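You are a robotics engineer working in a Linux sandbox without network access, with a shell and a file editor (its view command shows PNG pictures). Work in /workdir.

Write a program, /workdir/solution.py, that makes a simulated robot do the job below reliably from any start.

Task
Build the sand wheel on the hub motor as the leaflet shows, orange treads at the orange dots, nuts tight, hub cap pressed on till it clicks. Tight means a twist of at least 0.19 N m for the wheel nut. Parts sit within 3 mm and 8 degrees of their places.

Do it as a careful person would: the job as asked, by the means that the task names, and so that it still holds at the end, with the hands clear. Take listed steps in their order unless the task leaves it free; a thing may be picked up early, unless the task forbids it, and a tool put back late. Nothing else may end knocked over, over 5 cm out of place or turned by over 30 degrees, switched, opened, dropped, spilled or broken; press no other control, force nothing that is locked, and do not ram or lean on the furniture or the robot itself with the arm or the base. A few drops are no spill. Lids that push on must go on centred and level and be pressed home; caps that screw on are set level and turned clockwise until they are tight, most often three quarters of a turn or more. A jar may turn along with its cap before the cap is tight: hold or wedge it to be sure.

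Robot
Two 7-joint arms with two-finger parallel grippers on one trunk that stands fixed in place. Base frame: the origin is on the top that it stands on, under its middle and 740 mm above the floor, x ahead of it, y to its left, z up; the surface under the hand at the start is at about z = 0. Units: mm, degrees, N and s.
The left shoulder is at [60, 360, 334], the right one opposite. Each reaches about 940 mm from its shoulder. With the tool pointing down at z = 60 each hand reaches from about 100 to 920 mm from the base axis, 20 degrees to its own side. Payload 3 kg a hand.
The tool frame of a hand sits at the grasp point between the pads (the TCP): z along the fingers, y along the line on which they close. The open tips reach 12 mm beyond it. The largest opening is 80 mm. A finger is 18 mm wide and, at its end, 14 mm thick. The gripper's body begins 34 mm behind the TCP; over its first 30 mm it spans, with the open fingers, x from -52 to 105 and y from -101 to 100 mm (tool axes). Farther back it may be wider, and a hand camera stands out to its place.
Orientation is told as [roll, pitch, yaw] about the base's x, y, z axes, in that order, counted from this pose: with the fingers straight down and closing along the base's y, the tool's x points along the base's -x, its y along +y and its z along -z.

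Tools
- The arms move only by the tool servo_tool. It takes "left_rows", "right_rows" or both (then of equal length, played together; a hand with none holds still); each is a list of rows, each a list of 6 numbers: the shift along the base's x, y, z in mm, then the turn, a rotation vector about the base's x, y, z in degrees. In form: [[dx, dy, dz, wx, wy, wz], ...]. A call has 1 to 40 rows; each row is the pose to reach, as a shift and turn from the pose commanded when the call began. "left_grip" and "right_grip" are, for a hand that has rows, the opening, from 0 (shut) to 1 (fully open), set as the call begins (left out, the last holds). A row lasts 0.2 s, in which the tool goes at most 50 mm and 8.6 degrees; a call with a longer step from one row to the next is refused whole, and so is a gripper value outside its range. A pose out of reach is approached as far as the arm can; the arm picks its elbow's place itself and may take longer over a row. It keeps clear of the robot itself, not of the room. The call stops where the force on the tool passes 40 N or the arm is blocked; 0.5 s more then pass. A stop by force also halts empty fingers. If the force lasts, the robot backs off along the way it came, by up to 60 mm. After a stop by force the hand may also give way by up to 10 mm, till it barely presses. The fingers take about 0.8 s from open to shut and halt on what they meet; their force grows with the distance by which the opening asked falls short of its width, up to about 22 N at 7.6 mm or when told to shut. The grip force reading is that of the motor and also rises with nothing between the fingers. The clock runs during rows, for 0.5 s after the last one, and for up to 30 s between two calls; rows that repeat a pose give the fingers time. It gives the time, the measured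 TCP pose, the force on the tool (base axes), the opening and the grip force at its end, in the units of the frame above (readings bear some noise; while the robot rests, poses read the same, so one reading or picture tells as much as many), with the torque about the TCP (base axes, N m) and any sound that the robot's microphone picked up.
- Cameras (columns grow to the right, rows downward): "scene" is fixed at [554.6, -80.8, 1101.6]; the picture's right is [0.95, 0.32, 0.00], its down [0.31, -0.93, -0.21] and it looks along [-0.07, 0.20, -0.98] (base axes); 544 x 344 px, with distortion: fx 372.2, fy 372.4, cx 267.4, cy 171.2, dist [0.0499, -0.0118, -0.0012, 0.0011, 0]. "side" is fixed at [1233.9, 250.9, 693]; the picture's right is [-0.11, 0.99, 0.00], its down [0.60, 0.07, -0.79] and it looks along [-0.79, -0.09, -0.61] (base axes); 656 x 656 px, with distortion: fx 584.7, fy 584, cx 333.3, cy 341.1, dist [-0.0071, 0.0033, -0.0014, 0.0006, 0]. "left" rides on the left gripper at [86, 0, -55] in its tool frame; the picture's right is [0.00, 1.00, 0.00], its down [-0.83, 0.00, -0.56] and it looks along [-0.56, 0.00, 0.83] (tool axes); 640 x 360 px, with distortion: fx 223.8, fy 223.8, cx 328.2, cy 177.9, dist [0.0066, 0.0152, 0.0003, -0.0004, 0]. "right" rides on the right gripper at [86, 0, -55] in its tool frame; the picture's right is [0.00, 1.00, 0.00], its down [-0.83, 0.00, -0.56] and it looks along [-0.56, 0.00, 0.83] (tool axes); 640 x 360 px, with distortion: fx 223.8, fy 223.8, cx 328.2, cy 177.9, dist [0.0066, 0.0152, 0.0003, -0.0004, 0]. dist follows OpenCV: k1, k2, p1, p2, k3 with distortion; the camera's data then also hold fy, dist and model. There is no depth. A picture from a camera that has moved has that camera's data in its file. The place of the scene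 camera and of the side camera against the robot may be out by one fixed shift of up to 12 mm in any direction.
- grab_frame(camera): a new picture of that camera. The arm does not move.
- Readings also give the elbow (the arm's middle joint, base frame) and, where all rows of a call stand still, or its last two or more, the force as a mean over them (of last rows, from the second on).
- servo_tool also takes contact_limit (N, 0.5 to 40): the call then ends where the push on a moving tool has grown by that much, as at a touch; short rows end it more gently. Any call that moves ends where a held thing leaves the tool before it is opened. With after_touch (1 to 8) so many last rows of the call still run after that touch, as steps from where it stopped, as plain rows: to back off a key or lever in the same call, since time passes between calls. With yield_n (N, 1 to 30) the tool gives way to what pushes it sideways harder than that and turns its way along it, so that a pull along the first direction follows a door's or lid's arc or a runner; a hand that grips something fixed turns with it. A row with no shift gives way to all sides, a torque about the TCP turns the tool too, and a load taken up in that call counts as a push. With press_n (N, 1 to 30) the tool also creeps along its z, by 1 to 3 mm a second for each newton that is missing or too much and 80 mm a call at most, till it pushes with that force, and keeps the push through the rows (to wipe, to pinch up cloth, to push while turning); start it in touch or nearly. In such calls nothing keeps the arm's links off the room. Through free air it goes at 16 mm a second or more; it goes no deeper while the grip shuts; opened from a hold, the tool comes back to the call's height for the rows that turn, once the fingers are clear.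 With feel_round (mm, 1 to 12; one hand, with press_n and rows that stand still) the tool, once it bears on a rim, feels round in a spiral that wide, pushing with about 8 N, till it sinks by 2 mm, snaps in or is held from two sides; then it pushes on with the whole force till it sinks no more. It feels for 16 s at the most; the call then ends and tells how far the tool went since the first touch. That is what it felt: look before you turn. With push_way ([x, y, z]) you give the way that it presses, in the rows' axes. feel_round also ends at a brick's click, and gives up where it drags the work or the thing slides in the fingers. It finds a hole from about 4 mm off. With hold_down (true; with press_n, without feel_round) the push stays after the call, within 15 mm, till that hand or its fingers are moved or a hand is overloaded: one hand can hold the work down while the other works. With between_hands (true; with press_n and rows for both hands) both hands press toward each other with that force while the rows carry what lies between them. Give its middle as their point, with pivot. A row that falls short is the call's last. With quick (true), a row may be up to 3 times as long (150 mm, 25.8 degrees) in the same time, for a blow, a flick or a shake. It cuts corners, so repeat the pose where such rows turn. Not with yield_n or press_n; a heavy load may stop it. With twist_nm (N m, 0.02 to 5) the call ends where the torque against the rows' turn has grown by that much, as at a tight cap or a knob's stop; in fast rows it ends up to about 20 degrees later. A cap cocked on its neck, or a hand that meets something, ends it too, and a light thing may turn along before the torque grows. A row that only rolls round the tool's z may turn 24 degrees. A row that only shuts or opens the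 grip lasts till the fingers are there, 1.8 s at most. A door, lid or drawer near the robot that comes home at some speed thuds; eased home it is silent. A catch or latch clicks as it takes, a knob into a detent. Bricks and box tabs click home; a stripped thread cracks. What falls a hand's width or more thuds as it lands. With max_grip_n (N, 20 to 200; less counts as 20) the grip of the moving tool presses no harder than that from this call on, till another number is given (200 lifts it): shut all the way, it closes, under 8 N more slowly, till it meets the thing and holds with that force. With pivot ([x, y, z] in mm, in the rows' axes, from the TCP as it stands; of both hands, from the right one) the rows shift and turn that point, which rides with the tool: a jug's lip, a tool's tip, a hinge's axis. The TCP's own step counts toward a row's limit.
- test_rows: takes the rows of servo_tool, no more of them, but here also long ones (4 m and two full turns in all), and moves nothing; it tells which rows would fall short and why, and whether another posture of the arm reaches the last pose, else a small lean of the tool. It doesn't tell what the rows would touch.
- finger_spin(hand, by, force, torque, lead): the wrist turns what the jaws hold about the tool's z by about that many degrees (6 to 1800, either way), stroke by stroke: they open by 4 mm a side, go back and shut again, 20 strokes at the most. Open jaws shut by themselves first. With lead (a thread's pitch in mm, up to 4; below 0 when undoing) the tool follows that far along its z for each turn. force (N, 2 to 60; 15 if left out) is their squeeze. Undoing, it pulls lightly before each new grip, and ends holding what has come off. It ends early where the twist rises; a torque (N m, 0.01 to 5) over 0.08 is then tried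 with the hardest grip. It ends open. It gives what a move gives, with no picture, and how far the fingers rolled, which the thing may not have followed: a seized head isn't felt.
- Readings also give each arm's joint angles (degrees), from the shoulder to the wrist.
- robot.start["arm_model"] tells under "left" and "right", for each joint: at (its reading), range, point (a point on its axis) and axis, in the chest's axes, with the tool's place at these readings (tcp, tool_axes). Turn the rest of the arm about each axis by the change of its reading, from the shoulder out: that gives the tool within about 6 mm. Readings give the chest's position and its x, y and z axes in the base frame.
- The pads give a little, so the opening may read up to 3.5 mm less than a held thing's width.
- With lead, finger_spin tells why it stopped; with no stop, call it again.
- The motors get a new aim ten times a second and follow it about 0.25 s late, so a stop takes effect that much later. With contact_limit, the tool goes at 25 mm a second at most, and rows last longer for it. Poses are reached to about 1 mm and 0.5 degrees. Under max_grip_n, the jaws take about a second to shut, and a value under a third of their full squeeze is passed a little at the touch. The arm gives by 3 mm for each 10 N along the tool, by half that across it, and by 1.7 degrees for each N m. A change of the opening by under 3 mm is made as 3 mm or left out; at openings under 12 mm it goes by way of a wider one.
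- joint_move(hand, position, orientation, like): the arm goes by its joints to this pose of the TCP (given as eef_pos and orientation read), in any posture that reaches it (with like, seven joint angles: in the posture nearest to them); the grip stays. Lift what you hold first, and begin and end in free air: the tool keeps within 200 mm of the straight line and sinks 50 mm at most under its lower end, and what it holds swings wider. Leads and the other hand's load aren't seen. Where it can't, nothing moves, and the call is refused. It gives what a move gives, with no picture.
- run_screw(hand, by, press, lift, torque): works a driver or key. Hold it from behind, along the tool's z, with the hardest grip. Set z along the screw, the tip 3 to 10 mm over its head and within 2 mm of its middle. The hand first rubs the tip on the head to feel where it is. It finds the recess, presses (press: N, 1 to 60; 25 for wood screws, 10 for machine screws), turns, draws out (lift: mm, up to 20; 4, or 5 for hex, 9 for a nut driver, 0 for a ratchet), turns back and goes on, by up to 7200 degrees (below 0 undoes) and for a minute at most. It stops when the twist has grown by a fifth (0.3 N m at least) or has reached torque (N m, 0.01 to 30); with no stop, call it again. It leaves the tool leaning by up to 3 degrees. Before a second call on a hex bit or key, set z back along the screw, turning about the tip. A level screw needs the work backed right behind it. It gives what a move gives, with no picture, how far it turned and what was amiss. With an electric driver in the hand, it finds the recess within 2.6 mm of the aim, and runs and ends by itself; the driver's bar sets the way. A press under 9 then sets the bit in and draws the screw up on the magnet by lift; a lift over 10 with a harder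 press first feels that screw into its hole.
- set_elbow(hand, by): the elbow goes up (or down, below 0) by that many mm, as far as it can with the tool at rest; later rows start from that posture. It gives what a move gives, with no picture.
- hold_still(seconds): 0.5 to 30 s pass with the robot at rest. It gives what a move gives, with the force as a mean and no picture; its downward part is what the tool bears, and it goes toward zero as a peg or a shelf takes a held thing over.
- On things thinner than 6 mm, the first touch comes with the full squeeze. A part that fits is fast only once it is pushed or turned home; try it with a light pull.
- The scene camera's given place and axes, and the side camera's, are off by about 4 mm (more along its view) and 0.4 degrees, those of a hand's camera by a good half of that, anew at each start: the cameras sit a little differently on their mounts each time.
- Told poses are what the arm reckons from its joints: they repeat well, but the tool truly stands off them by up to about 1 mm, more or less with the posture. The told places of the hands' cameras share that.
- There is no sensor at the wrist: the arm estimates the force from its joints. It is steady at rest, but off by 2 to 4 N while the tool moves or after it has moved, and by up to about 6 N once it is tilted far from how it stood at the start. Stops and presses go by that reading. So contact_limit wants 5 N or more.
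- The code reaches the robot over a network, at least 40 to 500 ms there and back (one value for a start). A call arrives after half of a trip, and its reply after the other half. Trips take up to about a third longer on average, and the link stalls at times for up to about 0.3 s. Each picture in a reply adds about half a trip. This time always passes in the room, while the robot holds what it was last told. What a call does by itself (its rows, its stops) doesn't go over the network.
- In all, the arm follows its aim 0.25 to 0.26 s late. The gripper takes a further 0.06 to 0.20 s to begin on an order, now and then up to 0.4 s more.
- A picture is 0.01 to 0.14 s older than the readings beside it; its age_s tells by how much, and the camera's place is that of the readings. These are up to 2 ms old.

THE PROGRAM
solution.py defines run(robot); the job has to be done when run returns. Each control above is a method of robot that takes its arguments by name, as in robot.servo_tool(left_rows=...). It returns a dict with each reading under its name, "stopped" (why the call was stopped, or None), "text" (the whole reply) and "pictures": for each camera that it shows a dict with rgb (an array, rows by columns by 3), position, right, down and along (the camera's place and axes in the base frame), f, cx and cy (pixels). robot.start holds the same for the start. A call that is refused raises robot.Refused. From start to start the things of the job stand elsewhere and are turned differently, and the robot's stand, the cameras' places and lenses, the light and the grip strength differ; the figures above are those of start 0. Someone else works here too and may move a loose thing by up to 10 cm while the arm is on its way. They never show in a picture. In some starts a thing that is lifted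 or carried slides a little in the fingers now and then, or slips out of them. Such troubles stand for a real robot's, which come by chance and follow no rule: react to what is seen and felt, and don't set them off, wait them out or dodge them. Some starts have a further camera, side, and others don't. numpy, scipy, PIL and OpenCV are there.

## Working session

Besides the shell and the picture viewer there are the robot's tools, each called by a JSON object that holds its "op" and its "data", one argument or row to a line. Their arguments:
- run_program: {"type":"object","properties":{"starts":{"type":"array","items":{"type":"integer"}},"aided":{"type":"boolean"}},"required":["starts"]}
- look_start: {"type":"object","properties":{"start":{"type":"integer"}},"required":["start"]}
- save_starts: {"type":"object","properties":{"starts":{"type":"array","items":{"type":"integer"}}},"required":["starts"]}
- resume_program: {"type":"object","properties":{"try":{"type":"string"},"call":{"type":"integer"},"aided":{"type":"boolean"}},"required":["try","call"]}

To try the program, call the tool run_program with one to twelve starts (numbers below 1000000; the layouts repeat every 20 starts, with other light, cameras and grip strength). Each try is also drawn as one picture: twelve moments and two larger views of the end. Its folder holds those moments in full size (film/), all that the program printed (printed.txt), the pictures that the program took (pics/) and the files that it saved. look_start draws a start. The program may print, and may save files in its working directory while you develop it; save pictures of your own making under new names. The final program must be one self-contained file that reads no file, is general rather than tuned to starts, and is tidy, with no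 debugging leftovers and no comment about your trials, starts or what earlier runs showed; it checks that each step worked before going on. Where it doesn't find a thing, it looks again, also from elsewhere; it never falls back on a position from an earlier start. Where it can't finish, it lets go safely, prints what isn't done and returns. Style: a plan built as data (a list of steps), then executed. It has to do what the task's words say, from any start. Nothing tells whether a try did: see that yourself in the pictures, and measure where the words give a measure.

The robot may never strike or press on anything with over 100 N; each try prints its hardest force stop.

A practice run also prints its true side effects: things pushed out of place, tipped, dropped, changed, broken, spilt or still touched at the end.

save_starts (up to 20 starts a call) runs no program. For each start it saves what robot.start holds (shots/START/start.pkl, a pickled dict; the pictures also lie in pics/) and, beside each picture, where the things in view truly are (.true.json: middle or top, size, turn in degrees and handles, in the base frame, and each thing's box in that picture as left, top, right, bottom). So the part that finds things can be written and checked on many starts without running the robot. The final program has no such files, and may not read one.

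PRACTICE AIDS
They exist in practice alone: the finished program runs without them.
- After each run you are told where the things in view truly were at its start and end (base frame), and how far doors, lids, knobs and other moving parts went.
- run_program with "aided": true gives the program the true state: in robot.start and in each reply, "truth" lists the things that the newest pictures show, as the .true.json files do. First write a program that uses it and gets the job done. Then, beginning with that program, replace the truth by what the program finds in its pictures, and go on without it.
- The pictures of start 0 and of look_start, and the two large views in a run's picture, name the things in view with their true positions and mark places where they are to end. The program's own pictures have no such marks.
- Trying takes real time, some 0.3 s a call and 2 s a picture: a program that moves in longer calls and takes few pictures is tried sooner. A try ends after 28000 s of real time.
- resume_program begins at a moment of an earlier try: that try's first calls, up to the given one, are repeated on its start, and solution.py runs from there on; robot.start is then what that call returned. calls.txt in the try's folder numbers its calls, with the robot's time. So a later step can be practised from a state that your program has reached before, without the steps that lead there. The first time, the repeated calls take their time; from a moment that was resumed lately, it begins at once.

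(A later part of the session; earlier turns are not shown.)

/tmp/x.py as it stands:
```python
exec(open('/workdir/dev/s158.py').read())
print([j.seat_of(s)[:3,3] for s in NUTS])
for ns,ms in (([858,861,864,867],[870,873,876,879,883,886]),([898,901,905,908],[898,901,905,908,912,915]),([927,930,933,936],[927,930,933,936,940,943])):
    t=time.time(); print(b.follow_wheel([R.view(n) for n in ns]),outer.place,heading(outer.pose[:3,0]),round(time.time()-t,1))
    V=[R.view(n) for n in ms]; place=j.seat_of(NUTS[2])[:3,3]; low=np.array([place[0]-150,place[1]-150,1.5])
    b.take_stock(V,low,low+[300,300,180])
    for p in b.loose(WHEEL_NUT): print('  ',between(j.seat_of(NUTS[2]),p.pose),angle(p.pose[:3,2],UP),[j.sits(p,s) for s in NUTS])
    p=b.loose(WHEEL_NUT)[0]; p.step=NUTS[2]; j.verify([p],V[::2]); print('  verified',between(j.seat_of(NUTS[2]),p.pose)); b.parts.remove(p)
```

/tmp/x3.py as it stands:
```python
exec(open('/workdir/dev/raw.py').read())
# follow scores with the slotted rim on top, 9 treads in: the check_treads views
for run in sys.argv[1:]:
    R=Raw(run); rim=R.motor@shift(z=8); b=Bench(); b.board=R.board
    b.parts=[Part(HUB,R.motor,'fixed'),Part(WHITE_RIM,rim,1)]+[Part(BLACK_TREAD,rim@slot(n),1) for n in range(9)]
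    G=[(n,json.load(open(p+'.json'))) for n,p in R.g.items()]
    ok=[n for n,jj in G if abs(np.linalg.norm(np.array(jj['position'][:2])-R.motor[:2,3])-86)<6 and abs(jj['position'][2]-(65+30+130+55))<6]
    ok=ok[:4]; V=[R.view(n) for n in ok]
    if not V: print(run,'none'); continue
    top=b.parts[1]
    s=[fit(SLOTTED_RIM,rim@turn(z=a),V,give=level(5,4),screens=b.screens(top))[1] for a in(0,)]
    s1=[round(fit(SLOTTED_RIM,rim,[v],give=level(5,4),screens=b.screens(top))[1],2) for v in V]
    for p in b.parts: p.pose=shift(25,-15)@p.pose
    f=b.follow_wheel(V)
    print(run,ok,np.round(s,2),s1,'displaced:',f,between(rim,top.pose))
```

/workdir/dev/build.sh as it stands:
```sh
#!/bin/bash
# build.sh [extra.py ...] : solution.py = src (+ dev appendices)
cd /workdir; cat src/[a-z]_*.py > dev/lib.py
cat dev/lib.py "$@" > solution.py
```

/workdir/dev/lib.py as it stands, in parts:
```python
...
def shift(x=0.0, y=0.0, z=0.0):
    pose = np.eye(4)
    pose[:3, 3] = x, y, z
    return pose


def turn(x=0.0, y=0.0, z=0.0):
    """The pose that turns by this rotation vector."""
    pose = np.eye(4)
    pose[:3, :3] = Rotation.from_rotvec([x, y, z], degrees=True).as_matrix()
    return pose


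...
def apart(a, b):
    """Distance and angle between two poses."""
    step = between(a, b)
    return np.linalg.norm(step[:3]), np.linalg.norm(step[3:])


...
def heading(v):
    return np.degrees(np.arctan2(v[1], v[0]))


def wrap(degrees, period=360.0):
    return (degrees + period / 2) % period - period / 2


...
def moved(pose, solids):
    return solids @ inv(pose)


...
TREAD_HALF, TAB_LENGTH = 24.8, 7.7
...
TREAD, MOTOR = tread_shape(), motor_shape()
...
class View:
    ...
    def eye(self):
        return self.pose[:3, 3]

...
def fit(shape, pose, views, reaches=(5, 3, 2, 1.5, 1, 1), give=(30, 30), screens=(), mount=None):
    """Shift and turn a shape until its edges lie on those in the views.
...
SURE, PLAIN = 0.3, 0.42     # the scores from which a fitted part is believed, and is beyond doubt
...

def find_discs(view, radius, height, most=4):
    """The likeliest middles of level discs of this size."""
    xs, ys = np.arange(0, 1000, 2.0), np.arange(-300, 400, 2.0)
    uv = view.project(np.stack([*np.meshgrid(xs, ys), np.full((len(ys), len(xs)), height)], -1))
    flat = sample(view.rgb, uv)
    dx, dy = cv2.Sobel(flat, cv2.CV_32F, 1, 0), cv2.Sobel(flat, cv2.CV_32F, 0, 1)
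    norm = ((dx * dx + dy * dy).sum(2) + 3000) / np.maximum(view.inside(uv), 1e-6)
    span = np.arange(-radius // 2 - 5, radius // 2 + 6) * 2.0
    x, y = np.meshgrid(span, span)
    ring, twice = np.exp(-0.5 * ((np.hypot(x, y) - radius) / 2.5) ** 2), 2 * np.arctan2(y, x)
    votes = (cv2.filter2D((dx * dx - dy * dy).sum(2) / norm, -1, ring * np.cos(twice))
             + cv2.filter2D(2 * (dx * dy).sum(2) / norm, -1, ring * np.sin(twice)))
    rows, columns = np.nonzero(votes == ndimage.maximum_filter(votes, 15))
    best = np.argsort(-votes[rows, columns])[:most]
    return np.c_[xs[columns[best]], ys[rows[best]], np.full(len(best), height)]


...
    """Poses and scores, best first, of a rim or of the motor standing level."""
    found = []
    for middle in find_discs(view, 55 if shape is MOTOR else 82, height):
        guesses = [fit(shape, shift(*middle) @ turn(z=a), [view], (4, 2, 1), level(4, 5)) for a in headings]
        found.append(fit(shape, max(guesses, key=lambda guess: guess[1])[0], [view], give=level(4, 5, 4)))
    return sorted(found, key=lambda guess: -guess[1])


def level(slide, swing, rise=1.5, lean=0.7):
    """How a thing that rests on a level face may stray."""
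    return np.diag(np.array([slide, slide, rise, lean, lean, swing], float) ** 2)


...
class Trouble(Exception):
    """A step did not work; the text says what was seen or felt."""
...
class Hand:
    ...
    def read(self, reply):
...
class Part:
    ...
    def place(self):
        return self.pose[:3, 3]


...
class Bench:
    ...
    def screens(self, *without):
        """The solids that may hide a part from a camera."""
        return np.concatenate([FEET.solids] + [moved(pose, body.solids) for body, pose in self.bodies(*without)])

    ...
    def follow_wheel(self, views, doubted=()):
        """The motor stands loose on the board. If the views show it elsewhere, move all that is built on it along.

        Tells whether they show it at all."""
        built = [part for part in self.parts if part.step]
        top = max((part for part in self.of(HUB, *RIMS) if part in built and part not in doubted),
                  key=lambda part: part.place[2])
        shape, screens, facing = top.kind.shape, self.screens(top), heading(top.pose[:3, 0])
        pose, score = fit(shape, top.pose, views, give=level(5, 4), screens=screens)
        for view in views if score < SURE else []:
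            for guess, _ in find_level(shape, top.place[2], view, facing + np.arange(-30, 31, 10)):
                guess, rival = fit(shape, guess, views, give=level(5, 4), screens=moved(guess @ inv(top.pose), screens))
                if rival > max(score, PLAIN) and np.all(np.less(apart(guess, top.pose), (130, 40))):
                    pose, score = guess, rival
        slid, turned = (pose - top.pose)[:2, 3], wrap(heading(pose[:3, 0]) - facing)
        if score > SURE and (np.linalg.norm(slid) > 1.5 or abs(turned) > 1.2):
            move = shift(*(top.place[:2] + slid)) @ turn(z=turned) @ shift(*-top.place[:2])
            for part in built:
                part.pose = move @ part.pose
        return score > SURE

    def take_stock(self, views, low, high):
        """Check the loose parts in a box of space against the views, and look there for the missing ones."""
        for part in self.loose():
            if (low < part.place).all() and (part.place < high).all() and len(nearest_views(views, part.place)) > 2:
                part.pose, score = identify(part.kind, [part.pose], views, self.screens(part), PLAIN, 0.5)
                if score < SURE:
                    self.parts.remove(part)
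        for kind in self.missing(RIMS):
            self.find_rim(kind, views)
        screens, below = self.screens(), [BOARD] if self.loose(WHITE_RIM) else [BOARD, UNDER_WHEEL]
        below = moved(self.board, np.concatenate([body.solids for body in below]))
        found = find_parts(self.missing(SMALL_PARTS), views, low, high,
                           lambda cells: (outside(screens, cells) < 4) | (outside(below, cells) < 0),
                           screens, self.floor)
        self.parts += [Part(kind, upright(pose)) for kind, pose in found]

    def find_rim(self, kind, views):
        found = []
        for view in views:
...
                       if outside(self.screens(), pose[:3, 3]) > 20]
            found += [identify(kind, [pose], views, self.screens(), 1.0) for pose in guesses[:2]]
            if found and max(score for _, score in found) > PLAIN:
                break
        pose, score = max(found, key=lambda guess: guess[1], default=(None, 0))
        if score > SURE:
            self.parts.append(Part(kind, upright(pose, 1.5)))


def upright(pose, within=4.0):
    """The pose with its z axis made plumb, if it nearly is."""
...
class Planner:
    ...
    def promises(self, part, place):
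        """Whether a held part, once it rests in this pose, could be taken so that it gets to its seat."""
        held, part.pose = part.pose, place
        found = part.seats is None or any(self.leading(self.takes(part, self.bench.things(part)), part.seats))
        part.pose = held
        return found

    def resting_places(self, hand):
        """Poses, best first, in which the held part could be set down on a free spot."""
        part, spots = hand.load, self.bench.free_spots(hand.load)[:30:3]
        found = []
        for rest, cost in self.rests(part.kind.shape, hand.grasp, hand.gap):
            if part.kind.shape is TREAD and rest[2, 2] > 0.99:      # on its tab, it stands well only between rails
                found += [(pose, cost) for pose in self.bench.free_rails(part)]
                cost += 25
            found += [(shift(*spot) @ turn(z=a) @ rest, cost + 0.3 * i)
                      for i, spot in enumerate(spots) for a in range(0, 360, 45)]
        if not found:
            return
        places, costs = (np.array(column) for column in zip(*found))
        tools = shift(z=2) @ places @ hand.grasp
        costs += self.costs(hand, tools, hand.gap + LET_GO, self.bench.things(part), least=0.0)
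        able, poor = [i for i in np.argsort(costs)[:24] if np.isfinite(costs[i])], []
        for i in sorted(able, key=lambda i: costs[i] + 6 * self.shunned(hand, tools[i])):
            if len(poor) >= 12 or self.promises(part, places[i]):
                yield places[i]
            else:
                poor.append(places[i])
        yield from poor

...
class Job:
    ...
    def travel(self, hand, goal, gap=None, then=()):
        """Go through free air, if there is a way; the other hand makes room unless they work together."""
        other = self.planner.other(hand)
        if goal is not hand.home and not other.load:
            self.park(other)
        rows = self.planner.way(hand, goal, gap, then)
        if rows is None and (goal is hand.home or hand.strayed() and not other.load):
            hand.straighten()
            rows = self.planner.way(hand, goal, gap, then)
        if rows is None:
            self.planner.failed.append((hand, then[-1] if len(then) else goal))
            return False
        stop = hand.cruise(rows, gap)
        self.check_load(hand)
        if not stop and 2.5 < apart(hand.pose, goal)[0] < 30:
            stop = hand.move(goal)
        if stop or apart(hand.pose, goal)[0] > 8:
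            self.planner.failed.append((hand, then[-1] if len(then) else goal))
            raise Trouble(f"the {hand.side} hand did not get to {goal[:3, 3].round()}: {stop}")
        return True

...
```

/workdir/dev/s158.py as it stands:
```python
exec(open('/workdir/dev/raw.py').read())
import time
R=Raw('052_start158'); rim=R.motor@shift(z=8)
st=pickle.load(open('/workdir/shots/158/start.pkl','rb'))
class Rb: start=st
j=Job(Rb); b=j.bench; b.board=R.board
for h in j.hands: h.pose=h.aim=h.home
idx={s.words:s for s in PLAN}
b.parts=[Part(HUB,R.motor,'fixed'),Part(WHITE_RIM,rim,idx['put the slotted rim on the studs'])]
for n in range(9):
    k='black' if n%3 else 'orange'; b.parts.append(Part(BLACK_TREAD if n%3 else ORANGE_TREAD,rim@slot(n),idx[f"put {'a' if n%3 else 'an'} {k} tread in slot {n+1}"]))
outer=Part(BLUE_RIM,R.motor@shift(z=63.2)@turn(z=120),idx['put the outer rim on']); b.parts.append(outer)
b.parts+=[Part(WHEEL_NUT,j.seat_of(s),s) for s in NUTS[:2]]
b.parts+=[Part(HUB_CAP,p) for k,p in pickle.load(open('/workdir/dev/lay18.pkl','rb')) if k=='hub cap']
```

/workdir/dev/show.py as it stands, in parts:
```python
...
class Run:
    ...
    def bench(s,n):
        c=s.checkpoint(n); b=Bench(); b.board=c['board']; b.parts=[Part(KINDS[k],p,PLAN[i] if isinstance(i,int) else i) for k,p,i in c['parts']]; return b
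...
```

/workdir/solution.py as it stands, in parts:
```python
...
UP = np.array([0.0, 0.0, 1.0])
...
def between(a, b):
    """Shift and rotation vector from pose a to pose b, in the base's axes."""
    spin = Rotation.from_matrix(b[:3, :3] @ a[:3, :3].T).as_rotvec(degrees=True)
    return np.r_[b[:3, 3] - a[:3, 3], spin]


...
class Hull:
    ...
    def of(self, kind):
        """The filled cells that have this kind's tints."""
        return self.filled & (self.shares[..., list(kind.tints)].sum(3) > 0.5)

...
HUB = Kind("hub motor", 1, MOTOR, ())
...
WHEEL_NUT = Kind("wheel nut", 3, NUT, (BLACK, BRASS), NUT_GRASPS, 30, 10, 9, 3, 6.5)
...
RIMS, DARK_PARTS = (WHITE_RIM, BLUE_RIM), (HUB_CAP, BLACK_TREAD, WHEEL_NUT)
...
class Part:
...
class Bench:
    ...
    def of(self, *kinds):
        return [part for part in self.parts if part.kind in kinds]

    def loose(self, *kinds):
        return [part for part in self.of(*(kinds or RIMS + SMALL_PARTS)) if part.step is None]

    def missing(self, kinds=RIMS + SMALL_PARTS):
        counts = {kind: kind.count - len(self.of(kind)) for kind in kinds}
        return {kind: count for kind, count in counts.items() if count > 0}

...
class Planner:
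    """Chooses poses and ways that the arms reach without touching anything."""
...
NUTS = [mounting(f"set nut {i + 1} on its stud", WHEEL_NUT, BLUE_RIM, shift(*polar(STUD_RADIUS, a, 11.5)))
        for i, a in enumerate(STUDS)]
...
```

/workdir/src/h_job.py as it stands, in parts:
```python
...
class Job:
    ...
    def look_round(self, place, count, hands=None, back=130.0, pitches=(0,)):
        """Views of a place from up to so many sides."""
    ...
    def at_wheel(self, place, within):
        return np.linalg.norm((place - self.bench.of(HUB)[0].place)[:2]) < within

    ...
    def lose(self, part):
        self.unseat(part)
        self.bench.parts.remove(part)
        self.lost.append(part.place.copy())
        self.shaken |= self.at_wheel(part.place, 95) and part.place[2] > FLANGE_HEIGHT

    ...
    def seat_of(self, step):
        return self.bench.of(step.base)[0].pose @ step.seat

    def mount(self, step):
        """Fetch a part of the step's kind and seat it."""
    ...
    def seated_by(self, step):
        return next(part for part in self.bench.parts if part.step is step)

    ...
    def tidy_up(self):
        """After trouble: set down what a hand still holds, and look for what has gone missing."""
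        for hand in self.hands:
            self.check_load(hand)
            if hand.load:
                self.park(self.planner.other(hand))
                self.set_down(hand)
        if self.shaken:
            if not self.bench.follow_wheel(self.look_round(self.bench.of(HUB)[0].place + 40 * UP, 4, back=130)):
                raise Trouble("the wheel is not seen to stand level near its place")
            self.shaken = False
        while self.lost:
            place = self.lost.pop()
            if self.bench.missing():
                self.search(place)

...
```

View /workdir/view/a.png

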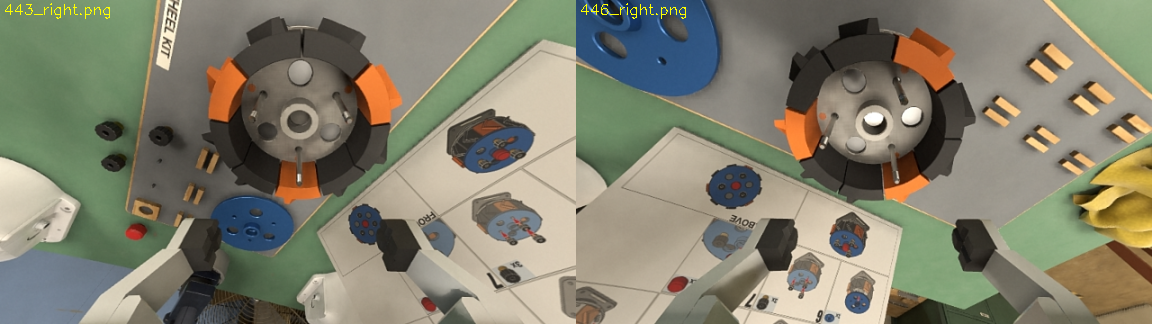

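```bash
cd /workdir; cat > /tmp/e.py <<'E'
import sys; sys.path.insert(0,'/workdir/dev'); from ed import sub
B,D='src/f_bench.py','src/d_find.py'
sub(D,'''def find_discs(view, radius, height, most=4):
    """The likeliest middles of level discs of this size."""
''','''def find_discs(view, shape, height, most=4):
    """The likeliest middles of level discs of the size of a rim, or of the motor's flange."""
    radius = 55 if shape is MOTOR else 82
''')
sub(D,'find_discs(view, 55 if shape is MOTOR else 82, height)','find_discs(view, shape, height)')
s=open('/workdir/'+B).read(); a=s.index('        shape, screens, facing = top'); b=s.index('    def take_stock')
s=s[:a]+'''        shape, screens = top.kind.shape, self.screens(top)

        def motion(middle, turned):
            return shift(*middle[:2]) @ turn(z=turned) @ shift(*-top.place[:2])

        def fitted(move):
            return fit(shape, move @ top.pose, views, give=level(5, 4), screens=moved(move, screens))

        pose, score = fitted(np.eye(4))
        for view, rise in itertools.product(views, (0, 2 * TREAD_HALF)):    # the treads' ring may hide a rim's edge
            middle = find_discs(view, shape, top.place[2] + rise)[0] if score < SURE else None
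            if middle is not None and np.linalg.norm((middle - top.place)[:2]) < 130:
                guess, rival = max((fitted(motion(middle, a)) for a in range(-20, 21, 10)), key=lambda one: one[1])
                if rival > PLAIN:
                    pose, score = guess, rival
        slid, turned = apart(pose, top.pose)[0], wrap(heading(pose[:3, 0]) - heading(top.pose[:3, 0]))
        if score > SURE and (np.linalg.norm((pose - top.pose)[:2, 3]) > 1.5 or abs(turned) > 1.2):
            move = motion(pose[:3, 3], turned)
            for part in built:
                part.pose = move @ part.pose
        return score > SURE

'''.replace("slid, turned = apart(pose, top.pose)[0], wrap","turned = wrap")+s[b:]
open('/workdir/'+B,'w').write(s)
sub(B,'''            middle = find_discs(view, shape, top.place[2] + rise)[0] if score < SURE else None
            if middle is not None and np.linalg.norm((middle - top.place)[:2]) < 130:
''','''            if score > SURE:
                break
            middle = find_discs(view, shape, top.place[2] + rise)[0]
            if np.linalg.norm((middle - top.place)[:2]) < 130:
''')
E
python3 /tmp/e.py; cat src/[a-z]_*.py > dev/lib.py;  awk 'length>120{print FILENAME": "FNR}' src/*.py; (python3 /tmp/x.py > /tmp/o1.txt &) ; time python3 /tmp/x3.py 052_start148 052_start149 052_start150 052_start151 052_start152 052_start153 052_start155 052_start156 052_start157 052_start158 052_start159 | sed 's/np.float64//g' | cut -d' ' -f1,11-; cat /tmp/o1.txt; grep -n "def moved" -A8 src/b_shapes.py; cat dev/fake.py | head -70
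```

```text
052_start148 displaced: True [-0.   0.1  0.   0.   0.  -0.4]
052_start149 displaced: True [ 0.5  0.3 -0.   0.   0.  -0.6]
052_start150 displaced: True [-0.3  0.3  0.   0.   0.   0.3]
052_start151 displaced: True [ 0.2  0.5  0.   0.   0.  -0.2]
052_start152 displaced: True [-0.2 -0.6  0.   0.   0.  -0.1]
052_start153 displaced: True [ 0.6 -0.3  0.   0.   0.  -0.1]
052_start155 displaced: True [-0.3  0.3  0.   0.   0.   0.2]
052_start156 displaced: True [-0.2  0.  -0.   0.   0.   0.1]
052_start157 displaced: True [ 0.2 -0.   0.   0.   0.  -0.8]
052_start158 displaced: True [0.6 0.1 0.  0.  0.  0.5]
052_start159 displaced: True [ 0.4 -0.2 -0.   0.   0.   0.2]
[array([411.7, -12.2, 131.6]), array([487.9, -12.3, 131.6]), array([449.8,  53.7, 131.6])]
True [450.9  30.4 120.1] -144.95520929574977 1.5
   [  -0.3   -0.3    7.2   -0.    -0.  -105.6] 0.00011459347208369784 [np.False_, np.False_, np.True_]
  verified [  -0.    -0.2    7.3   -1.    -0.2 -105.3]
True [439.4  71.  120.1] -145.54970963412973 1.7
   [ -0.4  -0.1   7.    0.    0.  -88.8] 0.00011459347208369784 [np.False_, np.False_, np.True_]
  verified [ -0.3  -0.1   7.   -0.9   0.3 -89.2]
True [480.7  65.9 120.1] -138.83678556620666 1.7
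   [-0.4 -0.1  7.1  0.   0.  82.8] 0.00011459347208369784 [np.False_, np.False_, np.True_]
  verified [-0.4 -0.1  7.   0.3  1.1 82.1]
19:def moved(pose, solids):
20-    return solids @ inv(pose)
21-
22-
23-def outside(solids, points):
24-    """How far each point lies outside the nearest of the solids."""
25-    if not len(solids):
26-        return np.full(np.shape(points)[:-1], np.inf)
27-    reach = points @ solids[..., :3].reshape(-1, 3).T + solids[..., 3].ravel()
import os,sys; os.environ['OPENBLAS_NUM_THREADS']='1'
exec(open('/workdir/dev/lib.py').read())
import pickle,time
np.set_printoptions(precision=1,suppress=True,linewidth=170)
KINDS={k.name:k for k in (HUB,)+RIMS+SMALL_PARTS}
class Fake:
    class Refused(Exception): pass
    def __init__(s,n):
        s.start=pickle.load(open(f'/workdir/shots/{n%20}/start.pkl','rb')); s.t=0; s.n=0; s.tests=0; s.pose={}; s.gap={}; s.job=None
        for side in('left','right'):
            h=Hand(s,side,None); s.pose[side]=h.pose; s.gap[side]=80.
    def reply(s,**k):
        r=dict(stopped=None,text='',**k); s.n+=1
        for h in s.job.hands:
            P=s.pose[h.side]; r[h.side+'_eef_pos']=P[:3,3].copy(); r[h.side+'_orientation']=Rotation.from_matrix(P[:3,:3]@FINGERS_DOWN[:3,:3]).as_euler('xyz',degrees=True)
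            r[h.side+'_finger_gap']=s.gap[h.side]; r[h.side+'_moment']=[0,0,0.3*(s.gap[h.side]<30)]; r[h.side+'_joint angles']=h.arm.solve(P)[0][0]; r[h.side+'_elbow']=[0,0,900]
        return r
    def servo_tool(s,**a):
        for side in('left','right'):
            rows=a.get(side+'_rows')
            if rows is None: continue
            d=np.diff(np.vstack([np.zeros(6),rows]),axis=0); assert len(rows)<=40 and np.linalg.norm(d[:,:3],axis=1).max()<=50
            P=[s.pose[side]]+[stepped(s.pose[side],np.array(r)) for r in rows]; assert max(apart(p,q)[1] for p,q in zip(P,P[1:]))<=8.6
            s.pose[side]=P[-1]; s.t+=0.2*len(rows)+0.8
            if side+'_grip' in a: s.gap[side]=80*a[side+'_grip'] or s.width
        return {**s.reply(**({'heard':'snap'} if 'press_n' in a else {})),**({'stopped':'twist'} if 'twist_nm' in a else {})}
    def test_rows(s,**a):
        s.tests+=1; (k,rows),=a.items(); side=k[:-5]; h=s.job.hands[side=='right']
        m=h.arm.solve([stepped(s.pose[side],np.array(r)) for r in rows])[1]
        return dict(text='every row is in reach' if m.min()>-3 else 'short')
    def grab_frame(s,**a): return s.reply()
    def finger_spin(s,**a): s.job.spin(); return {**s.reply(),'stopped':'twist'}
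    def joint_move(s,hand,**a): s.pose[hand]=s.job.hands[hand=='right'].home; return s.reply()
class V:
    def __init__(s,h): s.eye=apply(h.pose,[86,0,-55])
def identify(kind,guesses,views,*a,**k): return (shift(*(-0.00794*(guesses[0][:3,3]-views[0].eye)))@guesses[0] if kind in DARK_PARTS else guesses[0]),0.6
def fit(shape,pose,*a,**k): return pose,0.6
def go(n,verbose):
    R=Fake(n); job=Job(R); R.job=job; R.width=0; t0=time.time(); notes=[]
    job.look=lambda hand:V(hand)
    job.bench.parts=[Part(KINDS[k],p,'fixed' if k=='hub motor' else None) for k,p in pickle.load(open(f'/workdir/../tmp/lays/lay{n}.pkl','rb'))]
    job.bench.board=job.bench.parts[0].pose@shift(z=-57)@turn(z=-90); job.bench.take_stock=lambda *a:None
    g=job.grip
    def grip(take): R.width=take.width; notes.append(f'{take.hand.side[0]}:w{take.width:.0f},l{lean(take.tool):.0f},g{take.gap-take.width:.0f},c{take.cost:.0f}'); g(take); R.width=0
    job.grip=grip
    sd=job.set_down
    def set_down(h): notes.append('ASIDE'); p=h.load; sd(h); notes.append(f'{p.place.round()} t{angle(p.pose[:3,2],UP):.0f}')
    job.set_down=set_down
    def spin():
        for p in job.bench.of(WHEEL_NUT):
            if p.step: p.pose[2,3]=job.seat_of(p.step)[2,3]
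    job.spin=spin
    out=[]
    for h in job.hands:
        k=len(job.look_round(job.bench.parts[0].place,4,[h],155,(-10,22)))
        if k<4: out.append(f'calib {h.side} {k}')
    for step in PLAN[2:]:
        t1=time.time(); notes.clear(); f0=len(job.planner.failed)
        for k in range(3):
            try: job.tidy_up(); step.action(job,step); break
            except Trouble as t: notes.append('TROUBLE '+str(t))
        odd=len(notes)>1 or time.time()-t1>6 or len(job.planner.failed)>f0
        if verbose or odd: out.append(f"{step.words}: {' '.join(notes)} [{time.time()-t1:.0f}s fails {len(job.planner.failed)-f0}]")
        if sum('TROUBLE' in x for x in notes)>2: break
    print(f'== {n}: cpu {time.time()-t0:.0f}s sim {R.t:.0f}s calls {R.n} tests {R.tests}\n  '+'\n  '.join(out),flush=True)
for n in sys.argv[1:]: go(int(n.rstrip('v')),n.endswith('v'))
real	0m52.329s
user	0m52.145s
sys	0m0.240s
```

```bash
cd /workdir; cat > /tmp/e.py <<'E'
import sys; sys.path.insert(0,'/workdir/dev'); from ed import sub
B,P,J='src/f_bench.py','src/g_plan.py','src/h_job.py'
sub(P,'if len(poor) >= 12 or self.promises(part, places[i]):','if self.promises(part, places[i]):')
sub(B,'''        Tells whether they show it at all."""
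''','''        Tells whether they show it at all."""
        if not views:
            return False
''')
sub(J,'''            self.planner.failed.append((hand, then[-1] if len(then) else goal))
            raise Trouble(f"the {hand.side} hand did not get''','''            self.planner.failed.append((hand, then[-1] if len(then) else goal))
            self.shaken |= "force" in str(stop) and self.bench.board is not None
            raise Trouble(f"the {hand.side} hand did not get''')
E
python3 /tmp/e.py; cat src/[a-z]_*.py > dev/lib.py;  awk 'length>120{print FILENAME": "FNR}' src/*.py; mkdir -p /tmp/lays; ls /tmp/lays | wc -l; cp -n dev/lay*.pkl /tmp/lays/; (python3 dev/fake.py 0 2 4 6 8 10 12 14 16 18 > /tmp/f1.txt 2>&1 &); time python3 dev/fake.py 1 3 5 7 9 11 13 15 17 19 > /tmp/f2.txt 2>&1; sleep 20; cat /tmp/f1.txt /tmp/f2.txt | grep "==\|TROUBLE\|Error\|Trace" | cut -c1-260
```

```text
20
Still running in the background as job /tmp/bash_jobs.1000/f8661702cd1d (pid 13999).
```

```bash
sleep 45; cat /tmp/f1.txt /tmp/f2.txt | grep "==\|TROUBLE\|Error\|Trace" | cut -c1-300
```

```text
== 0: cpu 59s sim 943s calls 421 tests 90
== 2: cpu 54s sim 1013s calls 457 tests 98
== 4: cpu 64s sim 1055s calls 479 tests 102
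  put a black tread in slot 9: r:w52,l15,g14,c2 TROUBLE the black tread can't be passed on as it is held; it has to be set down and taken anew ASIDE [604. 152.  45.] t0 r:w26,l0,g14,c1 [4s fails 1]
== 6: cpu 58s sim 1007s calls 448 tests 96
  put a black tread in slot 9: r:w52,l15,g14,c2 TROUBLE the black tread can't be passed on as it is held; it has to be set down and taken anew ASIDE [604. 152.  45.] t0 r:w26,l0,g14,c1 [4s fails 1]
== 8: cpu 54s sim 1054s calls 476 tests 102
  put an orange tread in slot 7: l:w52,l25,g14,c3 ASIDE [605. 152.  45.] t0 TROUBLE no hand could take the orange tread at [625. 227.  20.] l:w52,l16,g7,c10 r:w52,l53,g14,c0 [3s fails 0]
  put a black tread in slot 9: l:w52,l6,g7,c10 TROUBLE the black tread can't be passed on as it is held; it has to be set down and taken anew ASIDE [751. 265.  17.] t90 l:w52,l15,g14,c5 r:w26,l58,g14,c0 [3s fails 1]
== 10: cpu 55s sim 1013s calls 459 tests 100
  put an orange tread in slot 7: l:w57,l0,g7,c12 TROUBLE the orange tread can't be passed on as it is held; it has to be set down and taken anew ASIDE [480. 245.  10.] t90 l:w52,l0,g14,c5 r:w52,l45,g14,c0 [4s fails 1]
== 12: cpu 57s sim 938s calls 423 tests 92
== 14: cpu 61s sim 1110s calls 512 tests 106
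  put a black tread in slot 9: r:w57,l2,g14,c9 TROUBLE the black tread can't be passed on as it is held; it has to be set down and taken anew ASIDE [751. -21.  28.] t90 r:w52,l15,g14,c4 l:w26,l58,g14,c0 [4s fails 1]
== 16: cpu 51s sim 1045s calls 472 tests 109
  put a black tread in slot 9: l:w57,l13,g14,c6 TROUBLE the black tread can't be passed on as it is held; it has to be set down and taken anew ASIDE [740. 266.  17.] t90 l:w52,l15,g14,c4 r:w26,l53,g14,c0 [4s fails 1]
== 18: cpu 54s sim 1079s calls 484 tests 104
  put a black tread in slot 9: l:w52,l1,g7,c9 TROUBLE the black tread can't be passed on as it is held; it has to be set down and taken anew ASIDE [631. 264.  17.] t90 l:w52,l15,g14,c6 r:w26,l53,g14,c0 [4s fails 1]
== 1: cpu 52s sim 1037s calls 463 tests 102
== 3: cpu 68s sim 1079s calls 487 tests 104
  put a black tread in slot 9: l:w52,l1,g14,c2 TROUBLE the black tread can't be passed on as it is held; it has to be set down and taken anew ASIDE [660. 264.  10.] t90 l:w52,l15,g14,c7 r:w26,l53,g14,c0 [4s fails 1]
== 5: cpu 64s sim 984s calls 454 tests 94
== 7: cpu 60s sim 1088s calls 500 tests 106
  put a black tread in slot 8: l:w57,l0,g14,c5 TROUBLE the black tread can't be passed on as it is held; it has to be set down and taken anew ASIDE [480. 265.  17.] t90 r:w52,l15,g14,c6 l:w26,l58,g14,c0 [6s fails 1]
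== 9: cpu 55s sim 1080s calls 489 tests 106
  put an orange tread in slot 7: r:w26,l0,g14,c2 TROUBLE the orange tread can't be passed on as it is held; it has to be set down and taken anew ASIDE [605. 151.  44.] t0 l:w52,l15,g14,c2 [4s fails 1]
  put a black tread in slot 9: r:w52,l30,g14,c4 TROUBLE the black tread can't be passed on as it is held; it has to be set down and taken anew ASIDE [214.  87.  44.] t0 r:w26,l0,g14,c1 [4s fails 1]
== 11: cpu 62s sim 1030s calls 467 tests 105
== 13: cpu 61s sim 1005s calls 453 tests 96
== 15: cpu 60s sim 1115s calls 505 tests 108
  put a black tread in slot 8: l:w57,l1,g14,c6 TROUBLE the black tread can't be passed on as it is held; it has to be set down and taken anew ASIDE [629. 266.  17.] t90 l:w52,l45,g14,c11 r:w26,l71,g14,c0 [5s fails 1]
  put a black tread in slot 9: l:w57,l26,g14,c9 TROUBLE the black tread can't be passed on as it is held; it has to be set down and taken anew ASIDE [749. 266.  10.] t90 l:w52,l15,g14,c4 r:w26,l53,g14,c0 [4s fails 1]
== 17: cpu 55s sim 976s calls 439 tests 94
  put an orange tread in slot 7: l:w52,l45,g14,c11 TROUBLE the orange tread can't be passed on as it is held; it has to be set down and taken anew ASIDE [605. 152.  45.] t0 l:w52,l0,g14,c1 [3s fails 1]
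== 19: cpu 56s sim 1100s calls 503 tests 108
  put a black tread in slot 8: l:w26,l39,g14,c6 TROUBLE the black tread can't be passed on as it is held; it has to be set down and taken anew ASIDE [130.  87.  45.] t0 r:w26,l0,g14,c2 [5s fails 1]
  put a black tread in slot 9: l:w52,l18,g14,c7 TROUBLE the black tread can't be passed on as it is held; it has to be set down and taken anew ASIDE [751. 264.  17.] t90 l:w52,l15,g14,c7 r:w26,l53,g14,c0 [4s fails 1]
```

```bash
cd /workdir; bash dev/build.sh; python3 -m py_compile solution.py && cp solution.py dev/solution_053_clean.py; grep -c "" solution.py; grep -n "follow_board\|open(\|pickle" solution.py
diff <(cat dev/src_052/[a-z]_*.py) solution.py
```

```text
2114
554,555c554,556
< def find_discs(view, radius, height, most=4):
<     """The likeliest middles of level discs of this size."""
---
> def find_discs(view, shape, height, most=4):
>     """The likeliest middles of level discs of the size of a rim, or of the motor's flange."""
>     radius = 55 if shape is MOTOR else 82
571c572
< def find_level(shape, radius, height, view, headings=range(0, 120, 10)):
---
> def find_level(shape, height, view, headings=range(0, 120, 10)):
574c575
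<     for middle in find_discs(view, radius, height):
---
>     for middle in find_discs(view, shape, height):
1070c1071,1072
<     step: object = None     # the step that has seated it; None while it is loose
---
>     step: object = None         # the step that has seated it; None while it is loose
>     seats: np.ndarray = None    # where it was last to be seated
1159,1160c1161,1166
<     def follow_board(self, views, doubted=()):
<         """The board lies loose on the table. If the views show the wheel elsewhere, move all that is built with it."""
---
>     def follow_wheel(self, views, doubted=()):
>         """The motor stands loose on the board. If the views show it elsewhere, move all that is built on it along.
> 
>         Tells whether they show it at all."""
>         if not views:
>             return False
1164,1168c1170,1189
<         pose, score = fit(top.kind.shape, top.pose, views, give=level(5, 4), screens=self.screens(top))
<         slid, turned = (pose - top.pose)[:2, 3], wrap(heading(pose[:3, 0]) - heading(top.pose[:3, 0]))
<         if score > SURE and (np.linalg.norm(slid) > 1.5 or abs(turned) > 1.2):
<             move = shift(*(top.place[:2] + slid)) @ turn(z=turned) @ shift(*-top.place[:2])
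<             self.board = move @ self.board
---
>         shape, screens = top.kind.shape, self.screens(top)
> 
>         def motion(middle, turned):
>             return shift(*middle[:2]) @ turn(z=turned) @ shift(*-top.place[:2])
> 
>         def fitted(move):
>             return fit(shape, move @ top.pose, views, give=level(5, 4), screens=moved(move, screens))
> 
>         pose, score = fitted(np.eye(4))
>         for view, rise in itertools.product(views, (0, 2 * TREAD_HALF)):    # the treads' ring may hide a rim's edge
>             if score > SURE:
>                 break
>             middle = find_discs(view, shape, top.place[2] + rise)[0]
>             if np.linalg.norm((middle - top.place)[:2]) < 130:
>                 guess, rival = max((fitted(motion(middle, a)) for a in range(-20, 21, 10)), key=lambda one: one[1])
>                 if rival > PLAIN:
>                     pose, score = guess, rival
>         turned = wrap(heading(pose[:3, 0]) - heading(top.pose[:3, 0]))
>         if score > SURE and (np.linalg.norm((pose - top.pose)[:2, 3]) > 1.5 or abs(turned) > 1.2):
>             move = motion(pose[:3, 3], turned)
1170a1192
>         return score > SURE
1191c1213
<             guesses = [pose for pose, _ in find_level(kind.shape, 82, BOARD_TOP + 9, view)
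---
>             guesses = [pose for pose, _ in find_level(kind.shape, BOARD_TOP + 9, view)
1325a1348,1361
>     def leading(self, takes, seats):
>         """Those of the takes that lead to one of the seats: at once, then by way of the other hand."""
>         if not takes or seats is None:
>             return
>         takes = sorted(takes, key=lambda take: take.cost)
>         ends = {hand: self.seating_costs(hand, takes[0].part, seats) for hand in self.hands}
>         direct = sorted((take.cost + ends[take.hand][take.index], i) for i, take in enumerate(takes))
>         yield from (takes[i] for cost, i in direct if cost < 22)
>         pairs = [(take.cost + cost, i, index) for i, take in enumerate(takes[:250]) for cost, index in
>                  self.partners(take.part, take.grasp, take.width, ends[self.other(take.hand)])[:2]]
>         for _, i, index in sorted(pairs)[:60]:
>             if self.meeting_places(takes[i].hand, takes[i].part, takes[i].grasp, takes[i].width, index):
>                 yield takes[i]
> 
1327c1363
<         """Ways to take one of the parts: to seat it at once, then to hand it over, then to set it down."""
---
>         """Ways to take one of the parts: to seat it, or else to set it down."""
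1332,1341c1368
<         takes.sort(key=lambda take: take.cost)
<         if takes and seats is not None:
<             ends = {hand: self.seating_costs(hand, takes[0].part, seats) for hand in self.hands}
<             direct = sorted((take.cost + ends[take.hand][take.index], i) for i, take in enumerate(takes))
<             yield from (takes[i] for cost, i in direct if cost < 22)
<             pairs = [(take.cost + cost, i, index) for i, take in enumerate(takes[:250]) for cost, index in
<                      self.partners(take.part, take.grasp, take.width, ends[self.other(take.hand)])[:2]]
<             for _, i, index in sorted(pairs)[:60]:
<                 if self.meeting_places(takes[i].hand, takes[i].part, takes[i].grasp, takes[i].width, index):
<                     yield takes[i]
---
>         yield from self.leading(takes, seats)
1381a1409,1415
>     def promises(self, part, place):
>         """Whether a held part, once it rests in this pose, could be taken so that it gets to its seat."""
>         held, part.pose = part.pose, place
>         found = part.seats is None or any(self.leading(self.takes(part, self.bench.things(part)), part.seats))
>         part.pose = held
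>         return found
> 
1393c1427
<             return []
---
>             return
1397c1431,1437
<         return [places[i] for i in np.argsort(costs)[:12] if np.isfinite(costs[i])]
---
>         able, poor = [i for i in np.argsort(costs)[:24] if np.isfinite(costs[i])], []
>         for i in sorted(able, key=lambda i: costs[i] + 6 * self.shunned(hand, tools[i])):
>             if self.promises(part, places[i]):
>                 yield places[i]
>             else:
>                 poor.append(places[i])
>         yield from poor
1468c1508
<         self.shaken = False     # whether the board may have been pushed
---
>         self.shaken = False     # whether the wheel may have been pushed
1489a1530
>             self.shaken |= "force" in str(stop) and self.bench.board is not None
1528a1570,1572
>     def at_wheel(self, place, within):
>         return np.linalg.norm((place - self.bench.of(HUB)[0].place)[:2]) < within
> 
1538a1583
>         self.shaken |= self.at_wheel(part.place, 95) and part.place[2] > FLANGE_HEIGHT
1544c1589
<                 pose, score = find_level(MOTOR, 55, FLANGE_HEIGHT, self.look(hand), range(0, 360, 15))[0]
---
>                 pose, score = find_level(MOTOR, FLANGE_HEIGHT, self.look(hand), range(0, 360, 15))[0]
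1557c1602
<             seen = [(view, *find_level(MOTOR, 55, FLANGE_HEIGHT, view, near)[0]) for view in views]
---
>             seen = [(view, *find_level(MOTOR, FLANGE_HEIGHT, view, near)[0]) for view in views]
1588c1633
<         on_wheel = np.linalg.norm((place - self.bench.of(HUB)[0].place)[:2]) < 200
---
>         on_wheel = self.at_wheel(place, 200)
1726a1772,1773
>                 if part.seats is not None:      # this grasp has not got it there
>                     self.planner.failed.append((hand, hand.pose))
1758c1805
<             if np.linalg.norm((part.place - self.bench.board[:3, 3])[:2]) < 190:
---
>             if self.at_wheel(part.place, 190):
1776a1824,1828
>         for part in parts:
>             if self.sits(part, step):       # it has stayed there, and may be fast: it is not pulled at
>                 part.step = step
>                 self.verify([part], self.look_round(part.place, 3, back=110))
>                 return
1788a1841
>         hand.load.seats = seats
1821,1822c1874,1876
<             if attempt % 2 and (inv(seat) @ part.pose)[2, 3] > kind.home:
<                 hand.play([hand.aim] * 2, press_n=10, feel_round=3, push_way=[0, 0, -1])
---
>             home = kind.home
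>             if attempt % 2 and (inv(seat) @ part.pose)[2, 3] > home:
>                 felt = hand.play([hand.aim] * 2, press_n=10, feel_round=3, push_way=[0, 0, -1])
1823a1878,1879
>                 if kind is WHEEL_NUT and "it sank" in str(felt):    # surer than the height in the fingers
>                     home += 4
1826c1882
<             if height < kind.home:
---
>             if height < home:
1837,1839c1893,1895
<     def sits(self, part):
<         """Whether a part, as last seen, is where its step puts it."""
<         off = inv(self.seat_of(part.step)) @ part.pose
---
>     def sits(self, part, step):
>         """Whether a part, as last seen, is where a step puts it."""
>         off = inv(self.seat_of(step)) @ part.pose
1849c1905
<         if score < SURE or not self.sits(part):
---
>         if score < SURE or not self.sits(part, part.step):
1855c1911
<         self.bench.follow_board(views, parts)
---
>         self.bench.follow_wheel(views, parts)
1862c1918
<             elif not self.sits(part):
---
>             elif not self.sits(part, part.step):
1967c2023,2024
<             self.bench.follow_board(self.look_round(self.bench.of(HUB)[0].place + 40 * UP, 4, back=130))
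---
>             if not self.bench.follow_wheel(self.look_round(self.bench.of(HUB)[0].place + 40 * UP, 4, back=130)):
>                 raise Trouble("the wheel is not seen to stand level near its place")
```

```bash
cd /workdir; cat > /tmp/e.py <<'E'
import sys; sys.path.insert(0,'/workdir/dev'); from ed import sub
J='src/h_job.py'
sub(J,'''            if not self.bench.follow_wheel(self.look_round(self.bench.of(HUB)[0].place + 40 * UP, 4, back=130)):
                raise Trouble''','''            seen = self.bench.follow_wheel(self.look_round(self.bench.of(HUB)[0].place + 40 * UP, 4, back=130))
            covered = self.bench.missing(RIMS) or any(self.at_wheel(rim.place, 120) for rim in self.bench.loose(*RIMS))
            if not seen and not covered:
                raise Trouble''')
sub(J,'"""After trouble: set down what a hand still holds, and look for what has gone missing."""','"""After trouble: set down what a hand still holds, see where the wheel is, and look for what is missing."""')
E
python3 /tmp/e.py; bash dev/build.sh; awk 'length>120{print FILENAME": "FNR}' solution.py; python3 -m py_compile solution.py && cp solution.py dev/solution_053_clean.py; grep -n "def tidy_up" -A20 solution.py
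cat > /tmp/x5.py <<'E'
exec(open('/workdir/dev/s158.py').read())
# the real tidy_up + mount, fed with the recorded views after the nut had stayed on its stud
q=[[858,861,864,867],[870,873,876,879,883,886],[870,876,883]]
j.look_round=lambda *a,**k:[R.view(n) for n in q.pop(0)]
j.pick=lambda *a:1/0
nut=Part(WHEEL_NUT,shift(452,54,175)); b.parts.append(nut); j.lose(nut); print('shaken',j.shaken)
j.tidy_up(); j.mount(NUTS[2]); print(q,j.shaken,b.missing(),between(j.seat_of(NUTS[2]),j.seated_by(NUTS[2]).pose))
E
python3 /tmp/x5.py
```

```text
2015:    def tidy_up(self):
2016-        """After trouble: set down what a hand still holds, see where the wheel is, and look for what is missing."""
2017-        for hand in self.hands:
2018-            self.check_load(hand)
2019-            if hand.load:
2020-                self.park(self.planner.other(hand))
2021-                self.set_down(hand)
2022-        if self.shaken:
2023-            seen = self.bench.follow_wheel(self.look_round(self.bench.of(HUB)[0].place + 40 * UP, 4, back=130))
2024-            covered = self.bench.missing(RIMS) or any(self.at_wheel(rim.place, 120) for rim in self.bench.loose(*RIMS))
2025-            if not seen and not covered:
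2026-                raise Trouble("the wheel is not seen to stand level near its place")
2027-            self.shaken = False
2028-        while self.lost:
2029-            place = self.lost.pop()
2030-            if self.bench.missing():
2031-                self.search(place)
2032-
2033-    def let_go(self):
2034-        """Lower what a hand still holds until it rests, open the jaws and clear the hands."""
2035-        for hand in self.hands:
shaken True
[] False {} [  -0.    -0.2    7.3   -0.9   -0.7 -165.1]
```

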